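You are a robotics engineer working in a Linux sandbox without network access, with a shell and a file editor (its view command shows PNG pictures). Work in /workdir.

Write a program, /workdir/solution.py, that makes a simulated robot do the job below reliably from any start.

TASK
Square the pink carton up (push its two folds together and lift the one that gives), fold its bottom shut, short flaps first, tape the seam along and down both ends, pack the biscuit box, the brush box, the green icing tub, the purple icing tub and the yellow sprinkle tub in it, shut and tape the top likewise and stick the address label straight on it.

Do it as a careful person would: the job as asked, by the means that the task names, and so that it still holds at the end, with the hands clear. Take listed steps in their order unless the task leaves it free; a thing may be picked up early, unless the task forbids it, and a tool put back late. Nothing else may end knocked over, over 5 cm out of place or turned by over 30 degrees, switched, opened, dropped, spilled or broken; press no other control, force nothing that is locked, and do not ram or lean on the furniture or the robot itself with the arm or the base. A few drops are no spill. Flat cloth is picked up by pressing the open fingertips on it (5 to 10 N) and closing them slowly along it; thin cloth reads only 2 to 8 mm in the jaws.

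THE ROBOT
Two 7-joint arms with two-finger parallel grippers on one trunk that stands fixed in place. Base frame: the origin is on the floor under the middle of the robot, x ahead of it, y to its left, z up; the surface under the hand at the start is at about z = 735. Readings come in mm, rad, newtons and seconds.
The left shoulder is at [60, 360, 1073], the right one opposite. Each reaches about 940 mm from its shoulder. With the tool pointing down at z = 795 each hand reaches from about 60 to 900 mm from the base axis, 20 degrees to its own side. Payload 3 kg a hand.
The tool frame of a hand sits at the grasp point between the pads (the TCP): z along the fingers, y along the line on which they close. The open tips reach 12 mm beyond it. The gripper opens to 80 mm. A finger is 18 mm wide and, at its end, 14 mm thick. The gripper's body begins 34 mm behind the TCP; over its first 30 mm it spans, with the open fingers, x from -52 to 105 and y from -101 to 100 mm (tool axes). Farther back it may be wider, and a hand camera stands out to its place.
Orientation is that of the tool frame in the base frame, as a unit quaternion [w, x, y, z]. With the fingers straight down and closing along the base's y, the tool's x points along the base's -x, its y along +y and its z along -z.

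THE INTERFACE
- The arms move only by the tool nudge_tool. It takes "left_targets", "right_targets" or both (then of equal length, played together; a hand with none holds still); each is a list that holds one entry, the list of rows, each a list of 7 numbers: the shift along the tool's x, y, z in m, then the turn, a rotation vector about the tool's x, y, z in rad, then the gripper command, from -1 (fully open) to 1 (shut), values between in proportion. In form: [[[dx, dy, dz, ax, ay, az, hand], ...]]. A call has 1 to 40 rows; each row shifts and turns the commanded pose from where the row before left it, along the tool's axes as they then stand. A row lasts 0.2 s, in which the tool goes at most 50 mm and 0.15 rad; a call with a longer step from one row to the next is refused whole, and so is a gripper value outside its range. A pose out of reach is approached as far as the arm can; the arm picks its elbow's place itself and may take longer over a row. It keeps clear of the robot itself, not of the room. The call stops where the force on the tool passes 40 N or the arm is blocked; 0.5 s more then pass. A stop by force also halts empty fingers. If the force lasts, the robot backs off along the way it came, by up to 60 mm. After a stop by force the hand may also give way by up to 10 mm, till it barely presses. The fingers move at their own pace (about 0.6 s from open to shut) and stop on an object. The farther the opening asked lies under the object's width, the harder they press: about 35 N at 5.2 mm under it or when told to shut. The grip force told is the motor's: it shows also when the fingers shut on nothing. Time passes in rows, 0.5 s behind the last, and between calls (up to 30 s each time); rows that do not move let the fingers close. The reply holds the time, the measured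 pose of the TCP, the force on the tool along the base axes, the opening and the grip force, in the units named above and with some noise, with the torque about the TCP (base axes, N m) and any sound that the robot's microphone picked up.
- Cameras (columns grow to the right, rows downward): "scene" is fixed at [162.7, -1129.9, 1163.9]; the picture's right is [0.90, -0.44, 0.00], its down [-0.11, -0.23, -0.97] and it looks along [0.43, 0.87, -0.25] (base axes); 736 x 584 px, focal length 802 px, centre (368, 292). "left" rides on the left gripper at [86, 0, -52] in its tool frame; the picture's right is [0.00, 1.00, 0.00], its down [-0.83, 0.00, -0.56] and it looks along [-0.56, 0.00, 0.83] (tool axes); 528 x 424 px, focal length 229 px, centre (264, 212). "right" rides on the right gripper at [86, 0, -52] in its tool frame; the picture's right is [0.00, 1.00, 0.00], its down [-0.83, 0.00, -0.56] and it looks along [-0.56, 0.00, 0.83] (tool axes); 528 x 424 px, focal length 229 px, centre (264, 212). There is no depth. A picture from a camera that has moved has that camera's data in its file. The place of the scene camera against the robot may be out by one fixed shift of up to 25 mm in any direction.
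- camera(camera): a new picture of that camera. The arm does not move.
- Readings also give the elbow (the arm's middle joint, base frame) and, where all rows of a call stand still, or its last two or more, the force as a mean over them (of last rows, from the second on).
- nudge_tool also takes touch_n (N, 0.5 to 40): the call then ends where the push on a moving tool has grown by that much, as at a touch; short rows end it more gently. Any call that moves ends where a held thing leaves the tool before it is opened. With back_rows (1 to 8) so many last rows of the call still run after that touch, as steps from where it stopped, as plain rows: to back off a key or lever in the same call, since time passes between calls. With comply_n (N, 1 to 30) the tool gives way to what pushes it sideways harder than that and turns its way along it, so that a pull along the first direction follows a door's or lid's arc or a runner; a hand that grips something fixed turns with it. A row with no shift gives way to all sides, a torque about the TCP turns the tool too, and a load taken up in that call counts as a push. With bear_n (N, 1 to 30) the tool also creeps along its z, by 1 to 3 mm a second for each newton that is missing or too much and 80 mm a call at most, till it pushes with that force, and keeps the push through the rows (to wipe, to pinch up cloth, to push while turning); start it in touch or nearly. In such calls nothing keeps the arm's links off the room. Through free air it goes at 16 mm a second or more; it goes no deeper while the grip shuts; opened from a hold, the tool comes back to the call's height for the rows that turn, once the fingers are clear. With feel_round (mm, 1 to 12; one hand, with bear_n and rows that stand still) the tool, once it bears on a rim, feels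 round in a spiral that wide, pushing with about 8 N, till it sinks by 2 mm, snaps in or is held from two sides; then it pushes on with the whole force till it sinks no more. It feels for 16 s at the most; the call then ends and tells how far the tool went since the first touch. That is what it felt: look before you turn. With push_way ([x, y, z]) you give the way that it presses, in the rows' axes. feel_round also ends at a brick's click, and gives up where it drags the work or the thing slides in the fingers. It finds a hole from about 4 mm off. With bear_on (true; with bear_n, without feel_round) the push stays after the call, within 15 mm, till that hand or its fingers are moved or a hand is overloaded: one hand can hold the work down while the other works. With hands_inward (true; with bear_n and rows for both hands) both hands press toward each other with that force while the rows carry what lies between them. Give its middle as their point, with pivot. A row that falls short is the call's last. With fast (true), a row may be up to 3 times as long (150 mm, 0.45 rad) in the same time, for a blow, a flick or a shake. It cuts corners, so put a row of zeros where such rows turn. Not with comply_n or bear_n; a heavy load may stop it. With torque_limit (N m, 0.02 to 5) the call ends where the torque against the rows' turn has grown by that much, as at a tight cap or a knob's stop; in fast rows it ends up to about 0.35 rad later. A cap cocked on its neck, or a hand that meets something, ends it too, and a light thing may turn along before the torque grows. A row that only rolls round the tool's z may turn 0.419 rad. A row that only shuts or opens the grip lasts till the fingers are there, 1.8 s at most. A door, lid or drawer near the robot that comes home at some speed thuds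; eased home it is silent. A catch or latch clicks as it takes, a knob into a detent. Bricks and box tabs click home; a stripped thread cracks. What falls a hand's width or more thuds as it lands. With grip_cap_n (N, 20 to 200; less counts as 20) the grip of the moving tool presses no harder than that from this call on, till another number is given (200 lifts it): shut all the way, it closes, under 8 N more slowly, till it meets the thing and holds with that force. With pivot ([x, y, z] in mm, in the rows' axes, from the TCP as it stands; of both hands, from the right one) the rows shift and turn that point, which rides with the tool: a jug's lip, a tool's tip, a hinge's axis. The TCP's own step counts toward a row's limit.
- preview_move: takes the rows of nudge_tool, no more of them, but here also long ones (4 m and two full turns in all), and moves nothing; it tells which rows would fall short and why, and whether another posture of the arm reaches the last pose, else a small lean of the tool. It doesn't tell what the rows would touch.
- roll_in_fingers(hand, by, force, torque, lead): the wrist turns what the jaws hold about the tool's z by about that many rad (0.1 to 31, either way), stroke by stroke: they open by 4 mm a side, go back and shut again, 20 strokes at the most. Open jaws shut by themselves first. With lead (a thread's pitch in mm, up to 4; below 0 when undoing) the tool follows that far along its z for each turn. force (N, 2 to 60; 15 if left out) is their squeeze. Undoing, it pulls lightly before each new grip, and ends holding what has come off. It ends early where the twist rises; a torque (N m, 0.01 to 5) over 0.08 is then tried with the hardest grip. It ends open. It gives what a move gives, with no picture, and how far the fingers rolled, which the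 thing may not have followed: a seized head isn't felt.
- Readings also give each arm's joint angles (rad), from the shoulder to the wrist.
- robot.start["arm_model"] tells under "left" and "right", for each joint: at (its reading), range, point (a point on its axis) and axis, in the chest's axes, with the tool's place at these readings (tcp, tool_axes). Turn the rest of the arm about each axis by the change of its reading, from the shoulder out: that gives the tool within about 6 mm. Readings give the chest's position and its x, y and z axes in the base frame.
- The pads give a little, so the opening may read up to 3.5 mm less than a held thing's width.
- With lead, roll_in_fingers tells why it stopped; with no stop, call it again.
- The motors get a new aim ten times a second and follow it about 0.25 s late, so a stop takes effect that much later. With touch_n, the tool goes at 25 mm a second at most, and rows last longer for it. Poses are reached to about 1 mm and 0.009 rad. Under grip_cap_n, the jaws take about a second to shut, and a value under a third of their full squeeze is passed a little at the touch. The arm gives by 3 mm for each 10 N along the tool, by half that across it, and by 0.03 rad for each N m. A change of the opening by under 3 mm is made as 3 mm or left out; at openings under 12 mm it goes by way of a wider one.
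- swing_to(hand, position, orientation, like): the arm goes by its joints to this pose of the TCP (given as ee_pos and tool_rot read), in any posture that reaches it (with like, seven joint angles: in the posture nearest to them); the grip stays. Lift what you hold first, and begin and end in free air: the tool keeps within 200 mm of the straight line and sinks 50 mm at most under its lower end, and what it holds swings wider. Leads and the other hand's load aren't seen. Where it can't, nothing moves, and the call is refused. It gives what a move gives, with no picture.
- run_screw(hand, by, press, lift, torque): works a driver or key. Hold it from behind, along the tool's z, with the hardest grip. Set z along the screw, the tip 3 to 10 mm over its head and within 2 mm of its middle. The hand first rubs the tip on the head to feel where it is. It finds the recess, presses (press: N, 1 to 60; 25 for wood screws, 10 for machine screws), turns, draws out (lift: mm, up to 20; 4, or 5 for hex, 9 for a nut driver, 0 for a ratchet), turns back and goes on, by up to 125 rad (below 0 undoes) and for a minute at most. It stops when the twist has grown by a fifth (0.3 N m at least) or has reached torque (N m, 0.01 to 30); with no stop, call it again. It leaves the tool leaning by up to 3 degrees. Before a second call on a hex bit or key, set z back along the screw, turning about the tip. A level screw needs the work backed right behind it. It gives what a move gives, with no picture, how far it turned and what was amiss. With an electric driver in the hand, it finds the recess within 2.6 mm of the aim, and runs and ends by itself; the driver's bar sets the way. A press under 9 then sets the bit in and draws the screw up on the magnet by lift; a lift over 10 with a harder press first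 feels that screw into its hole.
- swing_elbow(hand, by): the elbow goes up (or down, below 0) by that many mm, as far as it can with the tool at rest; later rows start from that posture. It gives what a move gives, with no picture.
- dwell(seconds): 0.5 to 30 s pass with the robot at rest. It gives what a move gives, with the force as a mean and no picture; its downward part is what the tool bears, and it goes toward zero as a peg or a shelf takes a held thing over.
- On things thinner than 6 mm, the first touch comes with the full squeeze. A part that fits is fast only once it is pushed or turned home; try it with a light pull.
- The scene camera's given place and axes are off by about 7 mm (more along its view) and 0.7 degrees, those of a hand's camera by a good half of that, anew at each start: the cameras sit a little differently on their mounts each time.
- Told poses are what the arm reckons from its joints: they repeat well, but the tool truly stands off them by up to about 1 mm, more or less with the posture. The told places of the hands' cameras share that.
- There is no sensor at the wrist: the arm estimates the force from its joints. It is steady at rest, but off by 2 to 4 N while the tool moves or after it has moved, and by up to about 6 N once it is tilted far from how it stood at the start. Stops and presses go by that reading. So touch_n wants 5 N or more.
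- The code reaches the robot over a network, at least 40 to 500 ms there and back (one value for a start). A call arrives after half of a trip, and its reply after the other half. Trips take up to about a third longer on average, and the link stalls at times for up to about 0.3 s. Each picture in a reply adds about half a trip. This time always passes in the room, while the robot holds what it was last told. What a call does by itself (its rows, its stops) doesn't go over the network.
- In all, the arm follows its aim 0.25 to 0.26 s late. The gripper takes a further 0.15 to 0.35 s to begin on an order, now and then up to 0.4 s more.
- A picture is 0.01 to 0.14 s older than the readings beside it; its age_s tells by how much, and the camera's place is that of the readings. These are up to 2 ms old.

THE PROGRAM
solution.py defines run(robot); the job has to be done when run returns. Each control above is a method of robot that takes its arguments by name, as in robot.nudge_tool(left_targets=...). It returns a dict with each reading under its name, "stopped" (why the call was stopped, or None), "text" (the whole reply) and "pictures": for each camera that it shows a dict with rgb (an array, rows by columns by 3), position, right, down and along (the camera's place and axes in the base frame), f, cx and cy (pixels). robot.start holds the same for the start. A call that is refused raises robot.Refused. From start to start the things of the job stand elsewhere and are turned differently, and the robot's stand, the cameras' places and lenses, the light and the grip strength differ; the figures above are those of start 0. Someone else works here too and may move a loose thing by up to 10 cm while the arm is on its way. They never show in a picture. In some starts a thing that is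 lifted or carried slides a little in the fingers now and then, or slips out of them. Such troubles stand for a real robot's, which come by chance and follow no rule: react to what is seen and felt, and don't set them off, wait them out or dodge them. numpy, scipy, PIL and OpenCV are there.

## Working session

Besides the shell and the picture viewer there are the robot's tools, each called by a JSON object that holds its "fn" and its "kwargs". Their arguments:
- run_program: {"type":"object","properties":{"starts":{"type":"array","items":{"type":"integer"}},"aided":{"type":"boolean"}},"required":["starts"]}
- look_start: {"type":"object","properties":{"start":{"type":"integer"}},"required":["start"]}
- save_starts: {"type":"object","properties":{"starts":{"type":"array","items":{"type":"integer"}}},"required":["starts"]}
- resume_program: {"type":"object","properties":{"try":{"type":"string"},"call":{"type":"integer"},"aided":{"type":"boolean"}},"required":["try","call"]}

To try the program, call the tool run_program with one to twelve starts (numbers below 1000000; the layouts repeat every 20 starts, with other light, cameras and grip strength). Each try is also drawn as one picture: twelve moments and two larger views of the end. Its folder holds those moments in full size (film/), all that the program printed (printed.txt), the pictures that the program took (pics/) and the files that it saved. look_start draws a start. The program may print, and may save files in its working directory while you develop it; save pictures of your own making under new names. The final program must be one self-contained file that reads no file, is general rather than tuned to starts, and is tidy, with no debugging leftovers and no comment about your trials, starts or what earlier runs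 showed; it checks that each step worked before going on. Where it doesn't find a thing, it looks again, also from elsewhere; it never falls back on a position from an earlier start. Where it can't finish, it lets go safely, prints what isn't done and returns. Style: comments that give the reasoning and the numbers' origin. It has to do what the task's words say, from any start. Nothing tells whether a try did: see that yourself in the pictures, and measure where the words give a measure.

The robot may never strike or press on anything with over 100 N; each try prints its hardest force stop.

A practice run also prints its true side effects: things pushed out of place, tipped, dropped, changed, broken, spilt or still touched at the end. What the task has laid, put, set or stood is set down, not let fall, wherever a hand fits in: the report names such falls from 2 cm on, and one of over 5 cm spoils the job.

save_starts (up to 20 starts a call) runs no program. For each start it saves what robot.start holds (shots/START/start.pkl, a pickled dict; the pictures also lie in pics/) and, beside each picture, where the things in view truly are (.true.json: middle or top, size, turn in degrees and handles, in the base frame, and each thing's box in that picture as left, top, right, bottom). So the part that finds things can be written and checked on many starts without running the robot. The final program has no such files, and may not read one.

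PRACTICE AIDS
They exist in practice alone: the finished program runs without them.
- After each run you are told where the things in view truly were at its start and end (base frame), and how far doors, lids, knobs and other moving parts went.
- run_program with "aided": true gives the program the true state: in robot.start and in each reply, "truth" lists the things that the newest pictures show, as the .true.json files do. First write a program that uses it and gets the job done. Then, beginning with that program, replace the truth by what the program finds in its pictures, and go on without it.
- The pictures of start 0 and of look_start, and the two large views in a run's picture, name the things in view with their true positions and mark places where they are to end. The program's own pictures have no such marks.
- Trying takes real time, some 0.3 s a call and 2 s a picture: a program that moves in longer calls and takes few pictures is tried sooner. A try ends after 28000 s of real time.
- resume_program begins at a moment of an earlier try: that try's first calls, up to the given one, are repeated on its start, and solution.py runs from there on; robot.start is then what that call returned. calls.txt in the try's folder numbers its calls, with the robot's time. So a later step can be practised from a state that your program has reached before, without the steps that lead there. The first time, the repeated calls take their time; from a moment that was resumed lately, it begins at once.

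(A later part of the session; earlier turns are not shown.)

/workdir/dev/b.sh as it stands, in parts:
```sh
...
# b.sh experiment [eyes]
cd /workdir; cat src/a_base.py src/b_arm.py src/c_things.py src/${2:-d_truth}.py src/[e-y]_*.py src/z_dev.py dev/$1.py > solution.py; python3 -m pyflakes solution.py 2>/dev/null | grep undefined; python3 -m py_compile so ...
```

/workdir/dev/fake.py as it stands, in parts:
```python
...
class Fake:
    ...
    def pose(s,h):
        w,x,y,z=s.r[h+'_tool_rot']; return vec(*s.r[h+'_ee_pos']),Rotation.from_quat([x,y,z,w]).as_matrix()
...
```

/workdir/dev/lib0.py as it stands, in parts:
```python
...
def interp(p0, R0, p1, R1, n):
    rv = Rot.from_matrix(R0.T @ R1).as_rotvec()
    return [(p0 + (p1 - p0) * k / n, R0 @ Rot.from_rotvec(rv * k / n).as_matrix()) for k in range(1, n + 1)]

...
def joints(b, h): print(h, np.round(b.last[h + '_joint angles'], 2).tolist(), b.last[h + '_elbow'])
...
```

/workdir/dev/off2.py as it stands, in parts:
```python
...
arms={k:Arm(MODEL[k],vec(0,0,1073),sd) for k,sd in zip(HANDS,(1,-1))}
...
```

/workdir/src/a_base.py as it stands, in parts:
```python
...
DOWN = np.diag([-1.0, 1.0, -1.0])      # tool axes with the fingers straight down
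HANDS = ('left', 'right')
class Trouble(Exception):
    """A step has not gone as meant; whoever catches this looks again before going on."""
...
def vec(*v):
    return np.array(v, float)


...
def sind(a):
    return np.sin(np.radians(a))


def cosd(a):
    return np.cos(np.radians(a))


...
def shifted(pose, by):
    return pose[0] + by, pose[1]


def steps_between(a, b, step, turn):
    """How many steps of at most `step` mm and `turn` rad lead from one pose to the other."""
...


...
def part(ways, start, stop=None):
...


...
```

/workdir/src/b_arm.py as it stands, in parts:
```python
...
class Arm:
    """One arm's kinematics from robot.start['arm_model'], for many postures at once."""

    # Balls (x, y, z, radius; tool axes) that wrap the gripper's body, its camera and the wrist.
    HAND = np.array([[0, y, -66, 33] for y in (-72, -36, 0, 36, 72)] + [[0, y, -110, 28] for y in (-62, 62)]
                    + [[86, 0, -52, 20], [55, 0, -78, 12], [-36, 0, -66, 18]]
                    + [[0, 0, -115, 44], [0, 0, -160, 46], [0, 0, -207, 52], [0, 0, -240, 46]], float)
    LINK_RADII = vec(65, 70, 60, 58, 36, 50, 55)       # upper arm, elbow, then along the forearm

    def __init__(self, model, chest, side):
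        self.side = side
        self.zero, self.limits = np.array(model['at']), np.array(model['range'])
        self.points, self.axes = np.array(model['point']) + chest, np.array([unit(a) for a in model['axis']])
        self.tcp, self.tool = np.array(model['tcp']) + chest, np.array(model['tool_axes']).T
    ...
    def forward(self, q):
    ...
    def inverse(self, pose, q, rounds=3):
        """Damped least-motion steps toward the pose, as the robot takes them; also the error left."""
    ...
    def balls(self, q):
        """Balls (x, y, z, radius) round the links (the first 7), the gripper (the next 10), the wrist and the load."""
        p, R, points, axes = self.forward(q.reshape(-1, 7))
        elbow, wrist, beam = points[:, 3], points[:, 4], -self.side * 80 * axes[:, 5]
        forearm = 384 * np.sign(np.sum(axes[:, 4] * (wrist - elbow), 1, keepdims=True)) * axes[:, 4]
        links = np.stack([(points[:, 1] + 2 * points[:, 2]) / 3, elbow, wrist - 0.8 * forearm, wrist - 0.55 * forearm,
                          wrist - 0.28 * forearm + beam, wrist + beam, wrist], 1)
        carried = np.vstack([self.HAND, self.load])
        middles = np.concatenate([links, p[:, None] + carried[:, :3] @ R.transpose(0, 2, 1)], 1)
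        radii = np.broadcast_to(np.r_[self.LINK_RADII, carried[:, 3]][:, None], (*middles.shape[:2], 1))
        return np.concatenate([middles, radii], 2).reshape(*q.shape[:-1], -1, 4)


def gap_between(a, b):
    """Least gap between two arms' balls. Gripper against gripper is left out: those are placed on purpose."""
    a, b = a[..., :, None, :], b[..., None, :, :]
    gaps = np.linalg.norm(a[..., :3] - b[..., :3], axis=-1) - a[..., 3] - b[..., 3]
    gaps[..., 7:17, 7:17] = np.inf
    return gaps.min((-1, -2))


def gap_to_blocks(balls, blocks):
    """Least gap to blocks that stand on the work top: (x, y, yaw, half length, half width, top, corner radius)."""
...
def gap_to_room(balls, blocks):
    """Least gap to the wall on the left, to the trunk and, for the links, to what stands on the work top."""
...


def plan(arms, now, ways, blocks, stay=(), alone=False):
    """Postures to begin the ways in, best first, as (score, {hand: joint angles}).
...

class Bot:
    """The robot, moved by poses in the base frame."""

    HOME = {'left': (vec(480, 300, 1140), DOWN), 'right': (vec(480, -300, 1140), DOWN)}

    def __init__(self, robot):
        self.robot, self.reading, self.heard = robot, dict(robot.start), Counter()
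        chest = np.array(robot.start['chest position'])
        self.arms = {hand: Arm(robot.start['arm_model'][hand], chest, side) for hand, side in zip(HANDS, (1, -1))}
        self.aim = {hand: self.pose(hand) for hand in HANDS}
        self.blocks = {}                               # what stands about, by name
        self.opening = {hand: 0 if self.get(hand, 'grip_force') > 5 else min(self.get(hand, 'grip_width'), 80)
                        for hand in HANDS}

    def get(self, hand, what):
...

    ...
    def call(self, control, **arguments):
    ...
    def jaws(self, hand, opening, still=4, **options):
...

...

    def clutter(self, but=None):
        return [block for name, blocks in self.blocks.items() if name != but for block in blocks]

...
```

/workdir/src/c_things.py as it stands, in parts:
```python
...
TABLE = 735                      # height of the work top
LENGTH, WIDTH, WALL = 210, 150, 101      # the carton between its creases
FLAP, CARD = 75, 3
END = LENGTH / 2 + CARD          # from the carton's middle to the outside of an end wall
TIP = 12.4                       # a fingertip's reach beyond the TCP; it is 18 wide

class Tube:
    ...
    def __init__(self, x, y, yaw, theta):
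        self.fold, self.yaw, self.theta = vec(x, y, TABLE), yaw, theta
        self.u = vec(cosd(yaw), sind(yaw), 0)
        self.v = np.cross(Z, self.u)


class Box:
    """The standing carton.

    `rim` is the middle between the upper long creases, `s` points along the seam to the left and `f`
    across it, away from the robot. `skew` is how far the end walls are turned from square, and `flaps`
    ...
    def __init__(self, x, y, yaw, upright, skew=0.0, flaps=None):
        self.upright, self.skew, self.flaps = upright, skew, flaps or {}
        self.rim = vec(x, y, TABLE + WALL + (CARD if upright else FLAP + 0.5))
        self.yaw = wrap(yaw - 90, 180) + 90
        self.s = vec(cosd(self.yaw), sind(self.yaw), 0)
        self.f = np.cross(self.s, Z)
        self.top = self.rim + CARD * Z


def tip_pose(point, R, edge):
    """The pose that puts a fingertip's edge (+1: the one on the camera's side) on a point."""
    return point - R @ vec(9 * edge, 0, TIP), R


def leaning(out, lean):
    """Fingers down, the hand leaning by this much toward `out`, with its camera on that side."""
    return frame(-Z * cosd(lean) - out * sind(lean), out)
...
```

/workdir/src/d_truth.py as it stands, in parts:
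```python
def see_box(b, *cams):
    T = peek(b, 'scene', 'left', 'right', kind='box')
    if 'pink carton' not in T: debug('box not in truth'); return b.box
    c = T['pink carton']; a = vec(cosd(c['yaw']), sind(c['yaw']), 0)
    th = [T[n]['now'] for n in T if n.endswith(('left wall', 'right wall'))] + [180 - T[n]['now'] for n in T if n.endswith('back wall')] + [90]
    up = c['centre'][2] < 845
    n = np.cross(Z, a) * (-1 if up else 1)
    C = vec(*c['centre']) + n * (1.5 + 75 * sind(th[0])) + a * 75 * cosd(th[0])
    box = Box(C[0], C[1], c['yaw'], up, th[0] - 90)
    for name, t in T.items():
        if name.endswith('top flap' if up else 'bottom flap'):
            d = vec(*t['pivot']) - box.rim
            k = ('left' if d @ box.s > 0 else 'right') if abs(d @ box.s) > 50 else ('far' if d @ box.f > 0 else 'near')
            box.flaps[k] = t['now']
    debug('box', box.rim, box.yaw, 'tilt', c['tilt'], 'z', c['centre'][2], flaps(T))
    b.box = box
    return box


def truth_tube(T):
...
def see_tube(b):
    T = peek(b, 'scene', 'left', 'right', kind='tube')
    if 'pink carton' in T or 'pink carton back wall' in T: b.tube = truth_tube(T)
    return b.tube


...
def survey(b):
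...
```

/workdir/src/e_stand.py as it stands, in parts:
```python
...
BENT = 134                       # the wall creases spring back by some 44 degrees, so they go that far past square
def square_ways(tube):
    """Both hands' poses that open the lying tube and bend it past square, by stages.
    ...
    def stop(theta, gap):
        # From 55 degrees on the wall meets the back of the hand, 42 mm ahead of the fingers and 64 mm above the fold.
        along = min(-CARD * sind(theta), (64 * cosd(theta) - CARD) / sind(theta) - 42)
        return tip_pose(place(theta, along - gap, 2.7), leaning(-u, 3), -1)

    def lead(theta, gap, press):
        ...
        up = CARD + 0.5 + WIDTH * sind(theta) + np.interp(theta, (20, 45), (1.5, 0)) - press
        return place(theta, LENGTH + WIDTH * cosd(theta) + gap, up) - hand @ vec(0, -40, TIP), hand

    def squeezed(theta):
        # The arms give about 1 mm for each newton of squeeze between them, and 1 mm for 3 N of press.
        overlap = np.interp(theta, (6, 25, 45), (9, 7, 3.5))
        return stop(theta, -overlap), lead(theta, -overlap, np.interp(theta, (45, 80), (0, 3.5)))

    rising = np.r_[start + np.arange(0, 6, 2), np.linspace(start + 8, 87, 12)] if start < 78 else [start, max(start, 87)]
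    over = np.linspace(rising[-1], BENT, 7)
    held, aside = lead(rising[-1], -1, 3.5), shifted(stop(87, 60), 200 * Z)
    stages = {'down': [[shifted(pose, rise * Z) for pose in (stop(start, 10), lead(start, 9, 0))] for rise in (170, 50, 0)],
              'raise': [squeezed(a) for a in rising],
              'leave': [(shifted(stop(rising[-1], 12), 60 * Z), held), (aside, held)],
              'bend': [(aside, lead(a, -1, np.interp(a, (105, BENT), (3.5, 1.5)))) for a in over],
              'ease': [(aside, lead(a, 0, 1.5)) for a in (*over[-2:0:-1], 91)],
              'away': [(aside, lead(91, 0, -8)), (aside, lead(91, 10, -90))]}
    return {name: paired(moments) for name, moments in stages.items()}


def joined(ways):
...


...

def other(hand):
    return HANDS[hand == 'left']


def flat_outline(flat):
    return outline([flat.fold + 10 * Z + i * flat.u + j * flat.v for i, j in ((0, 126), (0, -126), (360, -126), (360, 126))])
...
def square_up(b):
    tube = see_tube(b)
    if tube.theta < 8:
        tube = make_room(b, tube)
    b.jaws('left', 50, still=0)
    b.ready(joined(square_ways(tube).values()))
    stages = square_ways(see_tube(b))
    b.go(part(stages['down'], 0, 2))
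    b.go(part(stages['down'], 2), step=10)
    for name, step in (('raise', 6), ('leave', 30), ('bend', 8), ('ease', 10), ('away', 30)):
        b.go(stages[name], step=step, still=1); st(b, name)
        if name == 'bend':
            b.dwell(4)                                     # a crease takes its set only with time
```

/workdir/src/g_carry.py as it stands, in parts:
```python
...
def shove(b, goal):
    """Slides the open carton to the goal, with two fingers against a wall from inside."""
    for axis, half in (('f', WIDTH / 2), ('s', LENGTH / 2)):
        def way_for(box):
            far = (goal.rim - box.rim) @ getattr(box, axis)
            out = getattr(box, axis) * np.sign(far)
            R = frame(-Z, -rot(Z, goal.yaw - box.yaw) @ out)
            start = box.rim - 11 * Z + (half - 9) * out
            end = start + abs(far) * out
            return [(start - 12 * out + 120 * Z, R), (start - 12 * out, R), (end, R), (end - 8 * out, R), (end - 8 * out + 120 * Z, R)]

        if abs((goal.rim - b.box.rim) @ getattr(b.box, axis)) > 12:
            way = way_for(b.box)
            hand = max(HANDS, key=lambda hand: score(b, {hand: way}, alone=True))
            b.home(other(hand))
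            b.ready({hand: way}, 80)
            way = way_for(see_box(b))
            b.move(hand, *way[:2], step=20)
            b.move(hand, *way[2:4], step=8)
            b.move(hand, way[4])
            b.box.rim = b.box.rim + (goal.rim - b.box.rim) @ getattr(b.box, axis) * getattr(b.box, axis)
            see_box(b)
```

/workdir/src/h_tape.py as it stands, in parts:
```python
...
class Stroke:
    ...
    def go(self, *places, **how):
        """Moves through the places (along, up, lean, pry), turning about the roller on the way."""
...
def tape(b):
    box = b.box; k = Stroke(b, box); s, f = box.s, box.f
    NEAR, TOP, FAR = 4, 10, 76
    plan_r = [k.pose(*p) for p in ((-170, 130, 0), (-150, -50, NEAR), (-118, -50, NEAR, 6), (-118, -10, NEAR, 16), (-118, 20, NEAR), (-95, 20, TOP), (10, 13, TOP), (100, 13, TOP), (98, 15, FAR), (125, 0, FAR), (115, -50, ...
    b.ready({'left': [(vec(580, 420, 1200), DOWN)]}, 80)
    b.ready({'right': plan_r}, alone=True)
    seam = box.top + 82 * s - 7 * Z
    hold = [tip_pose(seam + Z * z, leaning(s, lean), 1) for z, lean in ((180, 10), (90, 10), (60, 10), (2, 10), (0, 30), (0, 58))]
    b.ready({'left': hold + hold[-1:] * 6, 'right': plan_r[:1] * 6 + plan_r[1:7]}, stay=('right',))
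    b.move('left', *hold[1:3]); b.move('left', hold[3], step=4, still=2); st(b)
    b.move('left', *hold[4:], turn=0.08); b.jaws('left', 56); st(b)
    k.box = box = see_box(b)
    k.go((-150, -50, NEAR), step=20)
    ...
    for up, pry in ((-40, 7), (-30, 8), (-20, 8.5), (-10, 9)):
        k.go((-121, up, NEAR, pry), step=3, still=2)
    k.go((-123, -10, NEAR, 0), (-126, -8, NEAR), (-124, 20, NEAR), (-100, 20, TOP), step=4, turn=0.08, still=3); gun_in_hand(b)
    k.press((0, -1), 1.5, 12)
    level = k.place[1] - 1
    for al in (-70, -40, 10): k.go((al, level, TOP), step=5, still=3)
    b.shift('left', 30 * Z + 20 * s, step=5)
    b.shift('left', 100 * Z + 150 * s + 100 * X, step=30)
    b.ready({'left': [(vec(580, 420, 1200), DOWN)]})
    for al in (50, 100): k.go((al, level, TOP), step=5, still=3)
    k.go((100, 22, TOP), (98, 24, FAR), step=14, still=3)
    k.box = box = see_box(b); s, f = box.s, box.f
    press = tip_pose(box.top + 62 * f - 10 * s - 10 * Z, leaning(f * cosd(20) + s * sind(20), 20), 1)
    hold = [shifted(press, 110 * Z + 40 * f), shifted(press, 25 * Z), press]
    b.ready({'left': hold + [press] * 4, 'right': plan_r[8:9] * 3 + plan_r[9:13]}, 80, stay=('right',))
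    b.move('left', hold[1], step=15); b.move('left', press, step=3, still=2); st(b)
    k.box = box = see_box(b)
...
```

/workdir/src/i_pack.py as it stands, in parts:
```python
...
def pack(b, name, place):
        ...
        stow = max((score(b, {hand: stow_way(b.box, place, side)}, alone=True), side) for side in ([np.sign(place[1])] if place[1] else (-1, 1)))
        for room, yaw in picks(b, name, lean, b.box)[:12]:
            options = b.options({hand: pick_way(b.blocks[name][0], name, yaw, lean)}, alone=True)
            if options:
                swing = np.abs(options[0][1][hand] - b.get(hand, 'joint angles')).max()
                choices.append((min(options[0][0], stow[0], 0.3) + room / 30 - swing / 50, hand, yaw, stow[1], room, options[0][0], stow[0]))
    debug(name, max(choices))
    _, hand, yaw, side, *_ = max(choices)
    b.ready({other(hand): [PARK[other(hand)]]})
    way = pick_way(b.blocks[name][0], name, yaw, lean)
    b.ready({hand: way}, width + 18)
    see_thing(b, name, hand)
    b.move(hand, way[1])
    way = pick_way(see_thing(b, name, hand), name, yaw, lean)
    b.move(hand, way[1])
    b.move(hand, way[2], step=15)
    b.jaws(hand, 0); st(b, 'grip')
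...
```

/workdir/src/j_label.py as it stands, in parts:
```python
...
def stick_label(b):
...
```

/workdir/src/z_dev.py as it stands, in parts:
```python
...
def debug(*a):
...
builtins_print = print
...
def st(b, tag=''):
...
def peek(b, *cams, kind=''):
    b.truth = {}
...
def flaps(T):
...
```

```bash
cd /workdir; for s in 4 14; do grep -v '^ready\|tube' runs/069_start$s/log.txt | sed 's/| R\[.*\] F/| RF/' | cut -c1-150 | tail -42; done
```

```text
{'biscuit box': [765.0, 119.0, -30.0], 'brush box': [735.0, -85.0, -105.0], 'green icing tub': [747.0, -213.0, -69.0], 'purple icing tub': [537.0, 416
raise #26 t=37.0 L[505.6 126.1 755.8] F[-1.8 15.4 12.5] w50.1 g0 | RF[  1.4 -10.6   3.9] w80.1 g0
leave #27 t=39.5 L[499.6 184.6 950. ] F[ 0.7 -0.8  0.4] w50.1 g0 | RF[ 2.2 -1.5  0.5] w80.1 g0
bend #28 t=44.2 L[499.8 184.4 949.8] F[ 0.5 -1.5 -0.9] w50.1 g0 | RF[0.5 0.1 1.5] w80.1 g0
ease #30 t=53.1 L[499.8 184.4 949.8] F[-0.1 -1.7 -1.2] w50.1 g0 | RF[ 2.1 -0.4  0.1] w80.1 g0
away #31 t=54.8 L[499.8 184.3 949.8] F[-0.7 -1.5 -2.2] w50.1 g0 | RF[ 1.7 -0.1 -0.5] w80.1 g0
label side -1 [[np.float64(0.7882289319266874), np.float64(0.3748125008840324)], [np.float64(0.7857013514427543), np.float64(0.842535518901613)]]
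pinched #46 t=74.5 L[700.  238.1 831.9] F[-1.1  3.9  5.3] w0.3 g24 | RF[ 0.9 -0.9  1.6] w80.1 g0
   label pinched [341.4 284.6 -72.5] yaw -64.0 tilt 0 [-81.5 -63.5] [76.0, 114.0, 0.0]
 #49 t=76.1 L[699.9 237.1 838.1] F[-2.3  2.1  1. ] w0.3 g24 | RF[ 0.9 -0.9  1.5] w80.1 g0
   label lifted [340.4 283.6 -69.5] yaw -64.0 tilt 7 [-81.5 -57.5] [76.0, 114.0, 0.0]
   label hanging [-38.1  34.2  72.5] yaw 1.0 tilt 55 [ 26.5 118.5] [76.0, 114.0, 0.0]
 #61 t=98.4 L[512.6 -81.3 984.6] F[-0.3  1.6  1.3] w0.0 g24 | RF[ 2.6 -0.6 -0.2] w35.6 g0
   label laying [-36.1  34.3  41.5] yaw 1.0 tilt 55 [-4.5 87.5] [76.0, 114.0, 0.0]
 #64 t=100.5 L[511.9 -65.3 969. ] F[-1.3 -1.2 -0.2] w0.0 g24 | RF[ 2.5 -0.6 -0.2] w35.6 g0
   label laying [-20.1  33.8  26.5] yaw 1.0 tilt 55 [-19.5  72.5] [76.0, 114.0, 0.0]
 #67 t=102.8 L[512.1 -50.9 946.5] F[-0.7 -1.6  0. ] w0.0 g24 | RF[ 1.9 -1.  -0.8] w35.6 g0
   label laying [-6.1 34.3  3.5] yaw 1.0 tilt 56 [-42.5  49.5] [76.0, 114.0, 0.0]
 #70 t=104.8 L[511.8 -43.5 928.1] F[-0.8 -0.7  0.5] w0.0 g24 | RF[ 1.7 -0.5 -1. ] w35.6 g0
   label laying [  0.9  34.6 -14.5] yaw 1.0 tilt 56 [-60.5  31.5] [76.0, 114.0, 0.0]
 #73 t=106.6 L[511.4 -40.3 919.1] F[-0.9 -1.9  2.1] w0.0 g24 | RF[ 1.7 -0.5 -0.9] w35.6 g0
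   label laying [  4.9  33.7 -23.5] yaw 1.0 tilt 56 [-69.5  22.5] [76.0, 114.0, 0.0]
press False #77 t=110.7 L[511.4 -40.2 919.1] F[-0.1 -1.2  0.7] w0.0 g24 | RF[2.6 0.2 0.8] w35.6 g0
   label pressed [  4.9  33.7 -23.5] yaw 1.0 tilt 55 [-69.5  22.5] [76.0, 114.0, 0.0]
press False #83 t=115.7 L[511.5 -40.3 919. ] F[-2.  -0.7 -0.9] w0.0 g24 | RF[ 1.8 -1.3  2.1] w35.6 g0
open #85 t=118.9 L[511.6 -40.2 919. ] F[-1.9 -0.6 -0.7] w8.4 g0 | RF[ 1.8 -1.4  2.3] w35.6 g0
   label open [  5.9  33.7 -25.5] yaw 1.0 tilt 54 [-71.5  20.5] [76.0, 114.0, 0.0]
out #88 t=121.7 L[511.  -19.6 939.3] F[ 0.5 -2.3 -0.2] w8.4 g0 | RF[ 1.8 -1.7  2.2] w35.6 g0
   label out [ 48.9  34.2 -15.5] yaw 3.0 tilt 79 [-71.5  40.5] [76.0, 114.0, 0.0]
press False #95 t=129.7 L[ 479.7  299.7 1139.7] F[-0.4  0.3 -0.8] w8.4 g0 | RF[ 1.4 -0.5  1.6] w35.6 g0
press False #99 t=134.3 L[ 479.7  299.7 1139.7] F[ 0.4  0.2 -1.7] w8.4 g0 | RF[ 1.6 -1.6 -0.1] w35.6 g0
press False #103 t=139.4 L[ 479.7  299.7 1139.8] F[-1.5  0.3 -0.3] w8.4 g0 | RF[-0.2 -1.7  0.9] w35.6 g0
   label done [388.4  26.1 182.5] yaw -2.0 tilt 90 [118.5 247.5] [76.0, 114.0, 0.0]
   label done [388.4  26.1 182.5] yaw -2.0 tilt 90 [118.5 246.5] [76.0, 114.0, 0.0]
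{'biscuit box': [661.0, 51.0, 150.0], 'brush box': [590.0, -120.0, -90.0], 'green icing tub': [623.0, -237.0, -70.0], 'purple icing tub': [318.0, 321.
raise #26 t=35.3 L[416.8  91.7 753.1] F[ 0.9 13.7  7.8] w49.9 g0 | RF[-0.2 -8.2  5.1] w79.9 g1
leave #27 t=37.7 L[415.  150.9 949.8] F[0.  0.8 0.1] w49.9 g0 | RF[-0.2  0.3  0.8] w79.9 g0
bend #28 t=42.3 L[414.8 151.  949.9] F[-0.4  0.6 -0.1] w49.9 g0 | RF[-0.3 -0.1  1. ] w79.9 g0
ease #30 t=51.1 L[414.8 150.9 949.9] F[-0.6  1.2 -0.1] w49.9 g0 | RF[-0.1  1.5  0.6] w79.9 g0
away #31 t=52.6 L[414.7 150.9 949.9] F[0.5 0.1 0.5] w49.9 g0 | RF[0.4 0.3 0.6] w79.9 g0
label side -1 [[np.float64(0.10543896320436685), np.float64(0.1832208274960161)], [np.float64(0.12678626623895806), np.float64(0.691895447002782)]]
pinched #46 t=70.9 L[479.9 245.3 829.9] F[2.2 1.6 1. ] w0.2 g39 | RF[0.6 0.1 0.7] w79.9 g0
   label pinched [357.9 150.  -71.5] yaw -90.0 tilt 2 [-81.5 -60.5] [76.0, 114.0, 0.0]
 #49 t=72.2 L[479.  245.7 838.1] F[ 1.6  0.9 -1.4] w0.2 g39 | RF[0.7 0.1 0.8] w79.9 g0
   label lifted [358.9 149.  -66.5] yaw -90.0 tilt 14 [-81.5 -52.5] [76.0, 114.0, 0.0]
   >> swing_to refused: it found no way there; nothing moved
   >> swing_to refused: it found no way there; nothing moved
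   >> swing_to refused: it found no way there; nothing moved
   >> swing_to refused: it found no way there; nothing moved
   >> swing_to refused: it found no way there; nothing moved
   >> swing_to refused: it found no way there; nothing moved
   >> swing_to refused: it found no way there; nothing moved
   >> swing_to refused: it found no way there; nothing moved
   >> swing_to refused: it found no way there; nothing moved
   >> swing_to refused: it found no way there; nothing moved
   >> swing_to refused: it found no way there; nothing moved
   >> swing_to refused: it found no way there; nothing moved
   >> swing_to refused: it found no way there; nothing moved
   >> swing_to refused: it found no way there; nothing moved
   >> swing_to refused: it found no way there; nothing moved
   >> swing_to refused: it found no way there; nothing moved
   >> swing_to refused: it found no way there; nothing moved
   >> swing_to refused: it found no way there; nothing moved
   >> swing_to refused: it found no way there; nothing moved
   >> swing_to refused: it found no way there; nothing moved
 #54 t=77.2 L[ 419.4  245.1 1030.4] F[ 2.1  1.6 -2. ] w0.2 g39 | RF[-0.2  1.   0.9] w79.9 g0
```

```bash
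cd /workdir; python3 - <<'E'
s=open('src/e_stand.py').read()
s=s.replace("""From 55 degrees on the wall meets the back of the hand, 42 mm ahead""","""From 57 degrees on the wall meets the back of the hand, 39 mm ahead""").replace("/ sind(theta) - 42)","/ sind(theta) - 39)")
s=s.replace("(9, 7, 3.5))","(9, 7, 4))").replace("np.interp(theta, (45, 80), (0, 3.5))","np.interp(theta, (45, 85), (0, 5))")
s=s.replace("np.linspace(start + 8, 87, 12)] if start < 78 else [start, max(start, 87)]","np.linspace(start + 8, 93, 12)] if start < 80 else [start, max(start, 93)]")
s=s.replace("lead(rising[-1], -1, 3.5), shifted(stop(87, 60), 200 * Z)","lead(rising[-1], -2, 5), shifted(stop(87, 60), 200 * Z)")
s=s.replace("np.interp(a, (105, BENT), (3.5, 1.5))","np.interp(a, (100, BENT), (5, 1.5))").replace("b.go(stages[name], step=step, still=1)","b.go(stages[name], step=step, still=3)")
open('src/e_stand.py','w').write(s)

s=open('src/b_arm.py').read()
s=s.replace("""    HAND = np.array([[0, y, -66, 33] for y in (-72, -36, 0, 36, 72)] + [[0, y, -110, 28] for y in (-62, 62)]
""","""    HAND = np.array([[0, y, -5, 18] for y in (-45, 45)]
                    + [[0, y, -66, 33] for y in (-72, -36, 0, 36, 72)] + [[0, y, -110, 28] for y in (-62, 62)]
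""").replace("wrap the gripper's body, its camera","wrap the fingers, the gripper's body, its camera").replace("the gripper (the next 10)","the gripper (the next 12)")
s=s.replace('''def gap_between(a, b):
    """Least gap between two arms' balls. Gripper against gripper is left out: those are placed on purpose."""''','''def gap_between(a, b, grippers=False):
    """Least gap between two arms' balls. Gripper against gripper may be left out: those are placed on purpose."""''')
s=s.replace("    gaps[..., 7:17, 7:17] = np.inf\n","    if not grippers:\n        gaps[..., 7:19, 7:19] = np.inf\n")
a=s.index("    def clutter(self");
s=s[:a]+'''    def clutter(self, *but):
        return [block for name, blocks in self.blocks.items() if name not in ('carton', *but) for block in blocks]

    def options(self, ways, **how):
        return plan(self.arms, {hand: self.get(hand, 'joint angles') for hand in HANDS}, ways, self.clutter(), **how)

    def ready(self, ways, jaws=None, stay=(), alone=False):
        """Swings to the first poses of the ways, in postures that suit the whole of them."""
        options = self.options(ways, stay=stay, alone=alone)
        if not options:
            raise Trouble('no posture reaches the place')
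        movers = [hand for hand in ways if hand not in stay]
        if jaws is not None and any(self.opening[hand] != jaws for hand in movers):
            self.go({hand: [self.aim[hand]] for hand in movers}, jaws=jaws)
        for tried, (score, posture) in enumerate(options[:6]):
            debug('ready', movers, f'{score:.2f}', [np.round(posture[hand], 2).tolist() for hand in movers])
            waiting = list(movers)
            while waiting:
                (gap, route), hand = max(((self.route(hand, ways[hand][0], posture[hand], tried > 0), hand)
                                          for hand in waiting), key=lambda r: r[0][0])
                if len(route) > 1 or gap < 15: debug('   route', hand, len(route), gap)
                if not all(self.swing(hand, *leg) for leg in route):
                    break
                waiting.remove(hand)
            else:
                return
        raise Trouble('the arms find no way to their places')

    def route(self, hand, pose, posture, roundabout):
        """Swings, as (pose, posture), that end there and brush nothing; also their least gap.

        A swing goes evenly by the joints. Where that is not clear, it is made higher up or by way of the rest pose.
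        """
        arm, now = self.arms[hand], self.get(hand, 'joint angles')
        neighbour = self.arms[other(hand)].balls(self.get(other(hand), 'joint angles'))
        blocks = self.clutter() + self.blocks.get('carton', [])

        def leg(pose, near):
            return pose, arm.inverse(pose, near[None], 20)[0][0]

        def gap(route):
            stops = [now] + [q for _, q in route]
            gaps = [25]
            for a, b in zip(stops, stops[1:]):
                track = np.linspace(a, b, 16)[1:-1]
                balls, heights = arm.balls(track), arm.forward(np.vstack([a, b, track]))[0][:, 2]
                gaps += [gap_to_blocks(balls, blocks).min(), gap_between(balls, neighbour, True).min(),
                         gap_to_room(balls, blocks).min() + 15, heights[2:].min() - heights[:2].min() + 60]
            return min(gaps)

        goal, rest = (pose, posture), leg(HOME[hand], arm.zero)
        up, over = leg(shifted(self.aim[hand], 110 * Z), now), leg(shifted(pose, 110 * Z), posture)
        routes = [[rest, goal], [rest, over, goal], [up, rest, goal], [up, rest, over, goal]]
        routes += [] if roundabout else [[goal], [over, goal], [up, goal], [up, over, goal]]
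        return max(((gap(route), route) for route in routes), key=lambda r: r[0] - 2 * len(r[1]))

    def swing(self, hand, pose, posture):
        x, y, z, w = map(float, Rotation.from_matrix(pose[1]).as_quat())
        try:
            reply = self.call('swing_to', hand=hand, position=pose[0].tolist(), orientation=[w, x, y, z],
                              like=posture.tolist())
        except Trouble:
            return False
        self.aim[hand] = self.pose(hand)
        if reply['stopped']:
            raise Trouble(reply['stopped'])
        return True

    def rest(self, places, *hands):
        """Swings the hands to their places of rest, HOME or PARK."""
        away = [hand for hand in hands or HANDS if steps_between(self.aim[hand], places[hand], 5, 0.1) > 1]
        if away:
            self.ready({hand: [places[hand]] for hand in away})

    def home(self, *hands):
        self.rest(HOME, *hands)

    def park(self, *hands):
        self.rest(PARK, *hands)
'''
s=s.replace("""    HOME = {'left': (vec(480, 300, 1140), DOWN), 'right': (vec(480, -300, 1140), DOWN)}

""","")
s=s.replace("class Bot:","""HOME = {'left': (vec(480, 300, 1140), DOWN), 'right': (vec(480, -300, 1140), DOWN)}     # with a view of the work
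PARK = {'left': (vec(580, 420, 1200), DOWN), 'right': (vec(580, -420, 1200), DOWN)}     # out of the other's way


def other(hand):
    return HANDS[hand == 'left']


class Bot:""")
open('src/b_arm.py','w').write(s)
s=open('src/e_stand.py').read()
s=s.replace("""def other(hand):
    return HANDS[hand == 'left']


""","")
open('src/e_stand.py','w').write(s)
s=open('src/c_things.py').read()
s=s[:s.index("\n\n\nPARK")]
s=s.replace("""        self.v = np.cross(Z, self.u)
""","""        self.v = np.cross(Z, self.u)

    def blocks(self):
        reach = LENGTH + WIDTH * cosd(self.theta)
        return [(*(self.fold + reach / 2 * self.u)[:2], self.yaw, max(reach, LENGTH) / 2 + CARD, WALL / 2 + FLAP,
                 TABLE + 2 * CARD + WIDTH * sind(self.theta), 0)]
""")
s=s.replace("""        self.top = self.rim + CARD * Z
""","""        self.top = self.rim + CARD * Z

    def blocks(self):
        def out(*sides):
            return max(CARD, *(-FLAP * sind(self.flaps.get(side, 0)) for side in sides))

        top = self.rim[2] + max(CARD, *(FLAP * cosd(self.flaps.get(side, 0)) + CARD for side in SIDES))
        return [(*self.rim[:2], self.yaw, LENGTH / 2 + out('left', 'right'), WIDTH / 2 + CARD, top, 0),
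                (*self.rim[:2], self.yaw, END, WIDTH / 2 + out('far', 'near'), top, 0)]
""").replace("TIP = 12.4 ","SIDES = ('left', 'right', 'far', 'near')   # the standing carton's flaps, as the robot sees them\nTIP = 12.4 ")
open('src/c_things.py','w').write(s)
s=open('src/d_truth.py').read()
s=s.replace("    b.box = box\n","    old = getattr(b, 'box', None)\n    if old and old.upright == box.upright: box.flaps = {**old.flaps, **box.flaps}\n    b.box = box; b.blocks['carton'] = box.blocks()\n")
s=s.replace("b.tube = truth_tube(T)","b.tube = truth_tube(T); b.blocks['carton'] = b.tube.blocks()")
open('src/d_truth.py','w').write(s)
E
grep -n "PARK\|580, 420" src/*.py | grep -v b_arm | cut -c1-140
sed -i "s/b.ready({'left': \[(vec(580, 420, 1200), DOWN)\]}, 80)/b.park('left'); b.jaws('left', 80, still=0)/; s/b.ready({'left': \[(vec(580, 420, 1200), DOWN)\]})/b.park('left')/" src/h_tape.py
sed -i "s/b.ready({other(hand): \[PARK\[other(hand)\]\]})/b.park(other(hand))/" src/i_pack.py
sed -i "s/b.home(other(hand))/b.park(other(hand))/" src/g_carry.py
cat > dev/e32.py <<'E'
def see_box(b): return b.box
def run(robot):
    b = Bot(robot)
    survey(b)
    if b.tube.yaw > -89:
        BENT0 = BENT
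        st_ = square_ways(b.tube); b.jaws('left', 50, still=0); b.ready(joined(st_.values()))
        b.go(part(st_['down'], 0, 2)); b.go(part(st_['down'], 2), step=10); b.go(part(st_['raise'], 0, 12), step=6)
        b.go({h: [shifted(b.aim[h], 150 * Z)] for h in HANDS}, step=15); b.home()
    square_up(b); t = see_tube(b); b.home()
    mid = t.fold + (105 + 150 * cosd(t.theta)) * t.u
    b.box = Box(*mid[:2], t.yaw, True); b.box.top = mid + 156.5 * Z - 33 * b.box.f
    try: stick_label(b)
    except Trouble as e: builtins_print('TROUBLE', e); st(b); peek(b, 'scene', 'left', 'right')
E
dev/b.sh e32; python3 dev/fake.py 14 4;  grep 'route' /tmp/fake.log
```

```text
src/h_tape.py:97:    b.ready({'left': [(vec(580, 420, 1200), DOWN)]}, 80)
src/h_tape.py:116:    b.ready({'left': [(vec(580, 420, 1200), DOWN)]})
src/h_tape.py:134:    b.move('left', hold[0], step=15); b.ready({'left': [(vec(580, 420, 1200), DOWN)]})
src/i_pack.py:72:    b.ready({other(hand): [PARK[other(hand)]]})
calls 112 sim 149 cpu 2
calls 121 sim 176 cpu 2
```

{"fn": "run_program", "kwargs": {"starts": [4,14], "aided": true}}

```text
start 4: the program ran to its end; ended at 170 s after 120 calls; force stops 0; side effects: none; picture: runs/070_start4/film.png
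truly, at the start (base frame, mm): pink carton middle [505.0, 48.0, 737.0], turned -88.0 degrees; biscuit box middle [765.0, 119.0, 752.0], turned -30.0 degrees; pink carton inside top [460.0, 46.0, 813.0], turned -88.0 degrees; brush box middle [735.0, -85.0, 745.0], turned -105.0 degrees; green icing tub middle [747.0, -213.0, 753.0], turned -69.0 degrees; purple icing tub middle [537.0, 416.0, 753.0], turned -84.0 degrees; yellow sprinkle tub middle [409.0, 281.0, 753.0], turned -60.0 degrees; address label middle [744.0, 262.0, 810.0], turned -62.0 degrees; pink carton back top flap middle [600.0, -98.0, 746.0], turned to 0.0 degrees (shut 90.0, open 0.0); pink carton right top flap middle [597.0, -128.0, 739.0], turned to -0.0 degrees (shut 90.0, open 0.0); pink carton back wall middle [511.0, -102.0, 746.0], turned to 178.0 degrees (shut 90.0, open 0.0); pink carton right wall middle [513.0, -132.0, 739.0], turned to 2.0 degrees (shut 90.0, open 0.0); pink carton back bottom flap middle [423.0, -106.0, 746.0], turned to 0.0 degrees (shut 90.0, open 0.0); pink carton right bottom flap middle [428.0, -136.0, 739.0], turned to -0.0 degrees (shut 90.0, open 0.0); pink carton front top flap middle [594.0, 52.0, 737.0], turned to 0.0 degrees (shut 90.0, open 0.0); red tape gun middle [541.0, -348.0, 764.0], turned 9.0 degrees
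truly, at the end (base frame, mm): pink carton middle [512.0, -35.0, 737.0], turned -84.0 degrees; biscuit box middle [765.0, 119.0, 752.0], turned -30.0 degrees; brush box middle [735.0, -85.0, 745.0], turned -105.0 degrees; green icing tub middle [747.0, -213.0, 753.0], turned -69.0 degrees; purple icing tub middle [537.0, 416.0, 753.0], turned -84.0 degrees; yellow sprinkle tub middle [409.0, 281.0, 753.0], turned -60.0 degrees; address label middle [514.0, -46.0, 892.0], turned -175.0 degrees; pink carton back bottom flap middle [424.0, -50.0, 890.0], turned to 0.0 degrees (shut 90.0, open 0.0); pink carton right bottom flap middle [438.0, -153.0, 813.0], turned to -0.0 degrees (shut 90.0, open 0.0); pink carton back wall middle [512.0, -41.0, 890.0], turned to 92.3 degrees (shut 90.0, open 0.0); pink carton right wall middle [522.0, -145.0, 814.0], turned to 87.7 degrees (shut 90.0, open 0.0); pink carton back top flap middle [601.0, -32.0, 890.0], turned to 0.0 degrees (shut 90.0, open 0.0); pink carton right top flap middle [607.0, -136.0, 813.0], turned to -0.0 degrees (shut 90.0, open 0.0); red tape gun middle [541.0, -348.0, 764.0], turned 9.0 degrees; pink carton left wall middle [502.0, 68.0, 814.0], turned to 87.7 degrees (shut 90.0, open 0.0); pink carton left top flap middle [586.0, 76.0, 814.0], turned to -0.0 degrees (shut 90.0, open 0.0)
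truly, parts that move: pink carton back top flap turns from 90 (shut) to 0 (open) degrees: 0 at the start, 0 to 0 on the way, 0 at the end; pink carton right top flap turns from 90 (shut) to 0 (open) degrees: -0 at the start, -0 to -0 on the way, -0 at the end; pink carton back wall turns from 90 (shut) to 0 (open) degrees: 178 at the start, 45 to 178 on the way, 92.3 at the end; pink carton right wall turns from 90 (shut) to 0 (open) degrees: 2 at the start, 2 to 135 on the way, 87.7 at the end; pink carton back bottom flap turns from 90 (shut) to 0 (open) degrees: 0 at the start, 0 to 0 on the way, 0 at the end; pink carton right bottom flap turns from 90 (shut) to 0 (open) degrees: -0 at the start, -0 to -0 on the way, -0 at the end; pink carton front top flap turns from 90 (shut) to 0 (open) degrees: 0 at the start, 0 to 0.1 on the way, 0.1 at the end; pink carton left wall turns from 90 (shut) to 0 (open) degrees: 2 at the start, 2 to 135 on the way, 87.7 at the end

start 14: the program ran to its end; ended at 80 s after 63 calls; force stops 0; side effects: parcel label is still touched; picture: runs/070_start14/film.png
truly, at the start (base frame, mm): pink carton middle [415.0, 15.0, 737.0], turned -90.0 degrees; biscuit box middle [661.0, 51.0, 752.0], turned 150.0 degrees; pink carton inside top [370.0, 15.0, 813.0], turned -90.0 degrees; brush box middle [590.0, -120.0, 745.0], turned -90.0 degrees; green icing tub middle [623.0, -237.0, 753.0], turned -70.0 degrees; purple icing tub middle [318.0, 321.0, 753.0], turned -89.0 degrees; yellow sprinkle tub middle [319.0, 161.0, 753.0], turned 170.0 degrees; address label middle [530.0, 245.0, 810.0], turned -90.0 degrees; carton leaflet middle [769.0, -245.0, 868.0], turned -90.0 degrees; label feeder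 middle [556.0, 245.0, 772.0], turned -90.0 degrees; pink carton back top flap middle [504.0, -135.0, 746.0], turned to 0.0 degrees (shut 90.0, open 0.0); pink carton right top flap middle [500.0, -165.0, 739.0], turned to -0.0 degrees (shut 90.0, open 0.0); pink carton left top flap middle [500.0, 45.0, 743.0], turned to 0.0 degrees (shut 90.0, open 0.0); pink carton left wall middle [415.0, 45.0, 743.0], turned to 2.0 degrees (shut 90.0, open 0.0); pink carton front top flap middle [504.0, 15.0, 737.0], turned to 0.0 degrees (shut 90.0, open 0.0); red tape gun middle [454.0, -386.0, 764.0], turned 10.0 degrees
truly, at the end (base frame, mm): pink carton middle [415.0, -67.0, 737.0], turned -90.0 degrees; biscuit box middle [661.0, 51.0, 752.0], turned 150.0 degrees; brush box middle [590.0, -120.0, 745.0], turned -90.0 degrees; green icing tub middle [623.0, -237.0, 753.0], turned -70.0 degrees; purple icing tub middle [318.0, 321.0, 753.0], turned -89.0 degrees; yellow sprinkle tub middle [319.0, 161.0, 753.0], turned 170.0 degrees; address label middle [461.0, 246.0, 994.0], turned -90.0 degrees; label feeder middle [556.0, 245.0, 772.0], turned -90.0 degrees; pink carton left wall middle [415.0, 39.0, 814.0], turned to 89.6 degrees (shut 90.0, open 0.0); pink carton left bottom flap middle [330.0, 39.0, 814.0], turned to -0.0 degrees (shut 90.0, open 0.0); pink carton back wall middle [415.0, -68.0, 890.0], turned to 90.4 degrees (shut 90.0, open 0.0); pink carton back top flap middle [504.0, -68.0, 890.0], turned to 0.0 degrees (shut 90.0, open 0.0); pink carton right top flap middle [500.0, -174.0, 813.0], turned to -0.0 degrees (shut 90.0, open 0.0); pink carton back bottom flap middle [326.0, -68.0, 890.0], turned to 0.0 degrees (shut 90.0, open 0.0); pink carton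 right wall middle [415.0, -174.0, 814.0], turned to 89.6 degrees (shut 90.0, open 0.0); pink carton right bottom flap middle [330.0, -174.0, 813.0], turned to -0.0 degrees (shut 90.0, open 0.0)
truly, parts that move: pink carton back top flap turns from 90 (shut) to 0 (open) degrees: 0 at the start, 0 to 0 on the way, 0 at the end; pink carton right top flap turns from 90 (shut) to 0 (open) degrees: -0 at the start, -0 to -0 on the way, -0 at the end; pink carton left top flap turns from 90 (shut) to 0 (open) degrees: 0 at the start, 0 to 0 on the way, -0 at the end; pink carton left wall turns from 90 (shut) to 0 (open) degrees: 2 at the start, 2 to 135 on the way, 89.6 at the end; pink carton front top flap turns from 90 (shut) to 0 (open) degrees: 0 at the start, 0 to 0.1 on the way, 0.1 at the end; pink carton back wall turns from 90 (shut) to 0 (open) degrees: 178 at the start, 45 to 178 on the way, 90.4 at the end; pink carton right wall turns from 90 (shut) to 0 (open) degrees: 2 at the start, 2 to 135 on the way, 89.6 at the end; pink carton right bottom flap turns from 90 (shut) to 0 (open) degrees: -0 at the start, -0 to -0 on the way, -0 at the end
TROUBLE the arms find no way to their places
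```

```bash
cd /workdir; for s in 4 14; do grep -v '^ready\|^{' runs/070_start$s/log.txt | sed 's/| R\[.*\] F/| RF/; s/\[76.0, 114.0, 0.0\]//' | cut -c1-120 | tail -42 | grep -v '^ #'; done
```

```text
     tube [500.8 152.9 735. ] -87.7 theta 2.0 z 0 tilt None back [511.0, -102.0, 746.0]
     tube [504.3 121.9 735. ] -88.0 theta 18.7 z 737.0 tilt 0 back [513.0, -125.0, 789.0]
     tube [504.3 121.9 735. ] -88.0 theta 18.7 z 737.0 tilt 0 back [513.0, -125.0, 789.0]
raise #34 t=58.4 L[506.7 101.3 751.6] F[ 1.1 11.8  4.5] w50.1 g0 | RF[-1.5 -7.7 11.2] w80.1 g0
leave #35 t=61.3 L[502.7 155.5 949.9] F[-1.1  0.1 -0.7] w50.1 g0 | RF[ 0.9 -1.3 10.6] w80.1 g0
bend #36 t=66.4 L[502.7 155.4 949.8] F[-1.2  0.1 -0.6] w50.1 g0 | RF[ 1.8 -1.5  6.3] w80.1 g0
ease #38 t=74.9 L[502.7 155.5 949.8] F[-1.6  0.  -0.5] w50.1 g0 | RF[ 1.8 -0.4  4.8] w80.1 g0
away #39 t=77.0 L[502.7 155.4 949.7] F[-1.1  0.1 -0.6] w50.1 g0 | RF[-0.5 -1.6  0.4] w80.1 g0
     tube [507.3  42.9 735. ] -88.0 theta 89.7 z 737.0 tilt 0 back [511.0, -63.0, 890.0]
label side -1 [[np.float64(0.7856304512390625), np.float64(0.34458735269842755)], [np.float64(0.7857013514427543), np.fl
pinched #54 t=97.3 L[699.6 238.1 830.4] F[-0.9  3.5  2.2] w0.3 g24 | RF[ 0.7 -0.3  0.5] w80.1 g0
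   label pinched [317.4 280.2 -71.5] yaw -64.0 tilt 0 [-81.5 -61.5] 
   label lifted [316.4 279.2 -67.5] yaw -64.0 tilt 12 [-81.5 -53.5] 
   label hanging [-33.3  34.8  77.5] yaw 0.0 tilt 56 [ 31.5 122.5] 
   label laying [-31.3  34.9  46.5] yaw 0.0 tilt 55 [ 0.5 92.5] 
   label laying [-24.3  35.1  38.5] yaw 0.0 tilt 42 [ 0.5 75.5] 
   label laying [-16.3  34.4  27.5] yaw 0.0 tilt 28 [ 0.5 54.5] 
   label laying [-10.3  34.6  18.5] yaw 0.0 tilt 9 [ 0.5 36.5] 
   label laying [-8.3 34.7 14.5] yaw 0.0 tilt 1 [ 0.5 28.5] 
   >> stopped in row 1 (right hand): the force on the tool changed by as much as was asked; the commanded pose now lies 
press True #85 t=134.1 L[511.  -18.5 920.9] F[-0.6 -0.2  0.8] w0.3 g24 | RF[ 2.4 -3.2  2.2] w35.6 g0
   label pressed [-7.3 34.7 14.5] yaw 0.0 tilt 0 [ 0.5 28.5] 
   >> stopped in row 1 (right hand): the force on the tool changed by as much as was asked; the commanded pose now lies 
press True #91 t=139.1 L[511.  -18.7 921. ] F[-1.1 -0.7  0.5] w0.3 g24 | RF[ 3.1 -2.1  1. ] w35.6 g0
open #93 t=142.3 L[511.  -18.8 920.9] F[-2.1 -0.9 -0.7] w8.7 g0 | RF[ 3.1 -2.   1. ] w35.6 g0
   label open [-6.3 34.8 12.5] yaw 0.0 tilt 0 [ 0.5 25.5] 
out #96 t=145.1 L[510.7   2.4 941.4] F[-1.3 -0.6 -1.5] w8.7 g0 | RF[ 2.7 -0.8  1.4] w35.6 g0
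   label out [16.7 36.6  0.5] yaw 3.0 tilt 0 [0.5 1.5] 
   >> stopped in row 1 (right hand): the force on the tool changed by as much as was asked; the commanded pose now lies 
press True #103 t=153.2 L[ 479.9  299.9 1139.8] F[-1.6 -0.6 -1. ] w8.7 g0 | RF[ 1.4 -1.6 -0.4] w35.6 g0
   >> stopped in row 1 (right hand): the force on the tool changed by as much as was asked; the commanded pose now lies 
press True #107 t=157.8 L[ 479.8  299.8 1139.8] F[-1.2  0.2 -0.1] w8.7 g0 | RF[ 1.1 -0.9  0.7] w35.6 g0
   >> stopped in row 1 (right hand): the force on the tool changed by as much as was asked; the commanded pose now lies 
press True #111 t=162.9 L[ 479.8  299.8 1139.9] F[ 0.   0.4 -1.3] w8.7 g0 | RF[ 1.6 -2.   0.7] w35.6 g0
   label done [16.7 36.6  0.5] yaw 3.0 tilt 0 [0.5 1.5] 
   label done [16.7 36.6  0.5] yaw 3.0 tilt 0 [0.5 1.5] 
     tube [415. 120. 735.] -90.0 theta 2.0 z 737.0 tilt 0 back None
     tube [415. 120. 735.] -90.0 theta 2.0 z 737.0 tilt 0 back [415.0, -135.0, 746.0]
     tube [415. 120. 735.] -90.0 theta 2.0 z 737.0 tilt 0 back [415.0, -135.0, 746.0]
     tube [415.  119.9 735. ] -90.0 theta 2.0 z 0 tilt None back [415.0, -135.0, 746.0]
     tube [415.  119.9 735. ] -90.0 theta 2.0 z 0 tilt None back [415.0, -135.0, 746.0]
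     tube [415. 120. 735.] -90.0 theta 2.0 z 737.0 tilt 0 back [415.0, -135.0, 746.0]
raise #26 t=36.4 L[415.2  93.1 751.9] F[ 0.3 11.1  2.4] w49.9 g0 | RF[ 1.  -6.3  9. ] w79.9 g0
leave #27 t=39.2 L[414.2 147.9 950. ] F[-0.4  0.3 -2.6] w49.9 g0 | RF[0.6 0.1 8.9] w79.9 g0
bend #28 t=44.2 L[414.3 147.9 950. ] F[-0.7  0.1 -2.6] w49.9 g0 | RF[-0.7 -0.5  5.2] w79.9 g0
ease #30 t=52.6 L[414.3 147.9 950. ] F[-0.1 -0.4 -2.8] w49.9 g0 | RF[0.5 1.2 1. ] w79.9 g0
away #31 t=54.6 L[414.3 147.8 950. ] F[-0.1 -0.5 -3. ] w49.9 g0 | RF[ 1.8  0.1 -0.5] w79.9 g0
     tube [415.  38. 735.] -90.0 theta 89.6 z 737.0 tilt 0 back [415.0, -68.0, 890.0]
label side -1 [[np.float64(0.10543896320436685), np.float64(0.08314011737831378)], [np.float64(0.12678626623895806), np.
pinched #46 t=72.8 L[479.5 244.1 830.5] F[ 0.1  1.6 -1.3] w0.2 g39 | RF[ 1.5 -0.3  0.5] w79.9 g0
   label pinched [313.  150.  -70.5] yaw -90.0 tilt 2 [-81.5 -60.5] 
   label lifted [313.  150.  -66.5] yaw -90.0 tilt 13 [-81.5 -52.5] 
   >> swing_to refused: it found no way there; nothing moved
   route left 2 25
   >> swing_to refused: it found no way there; nothing moved
   route left 2 25
   >> swing_to refused: it found no way there; nothing moved
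   route left 2 25
   >> swing_to refused: it found no way there; nothing moved
   route left 2 25
   >> swing_to refused: it found no way there; nothing moved
   route left 2 25
   >> swing_to refused: it found no way there; nothing moved
```

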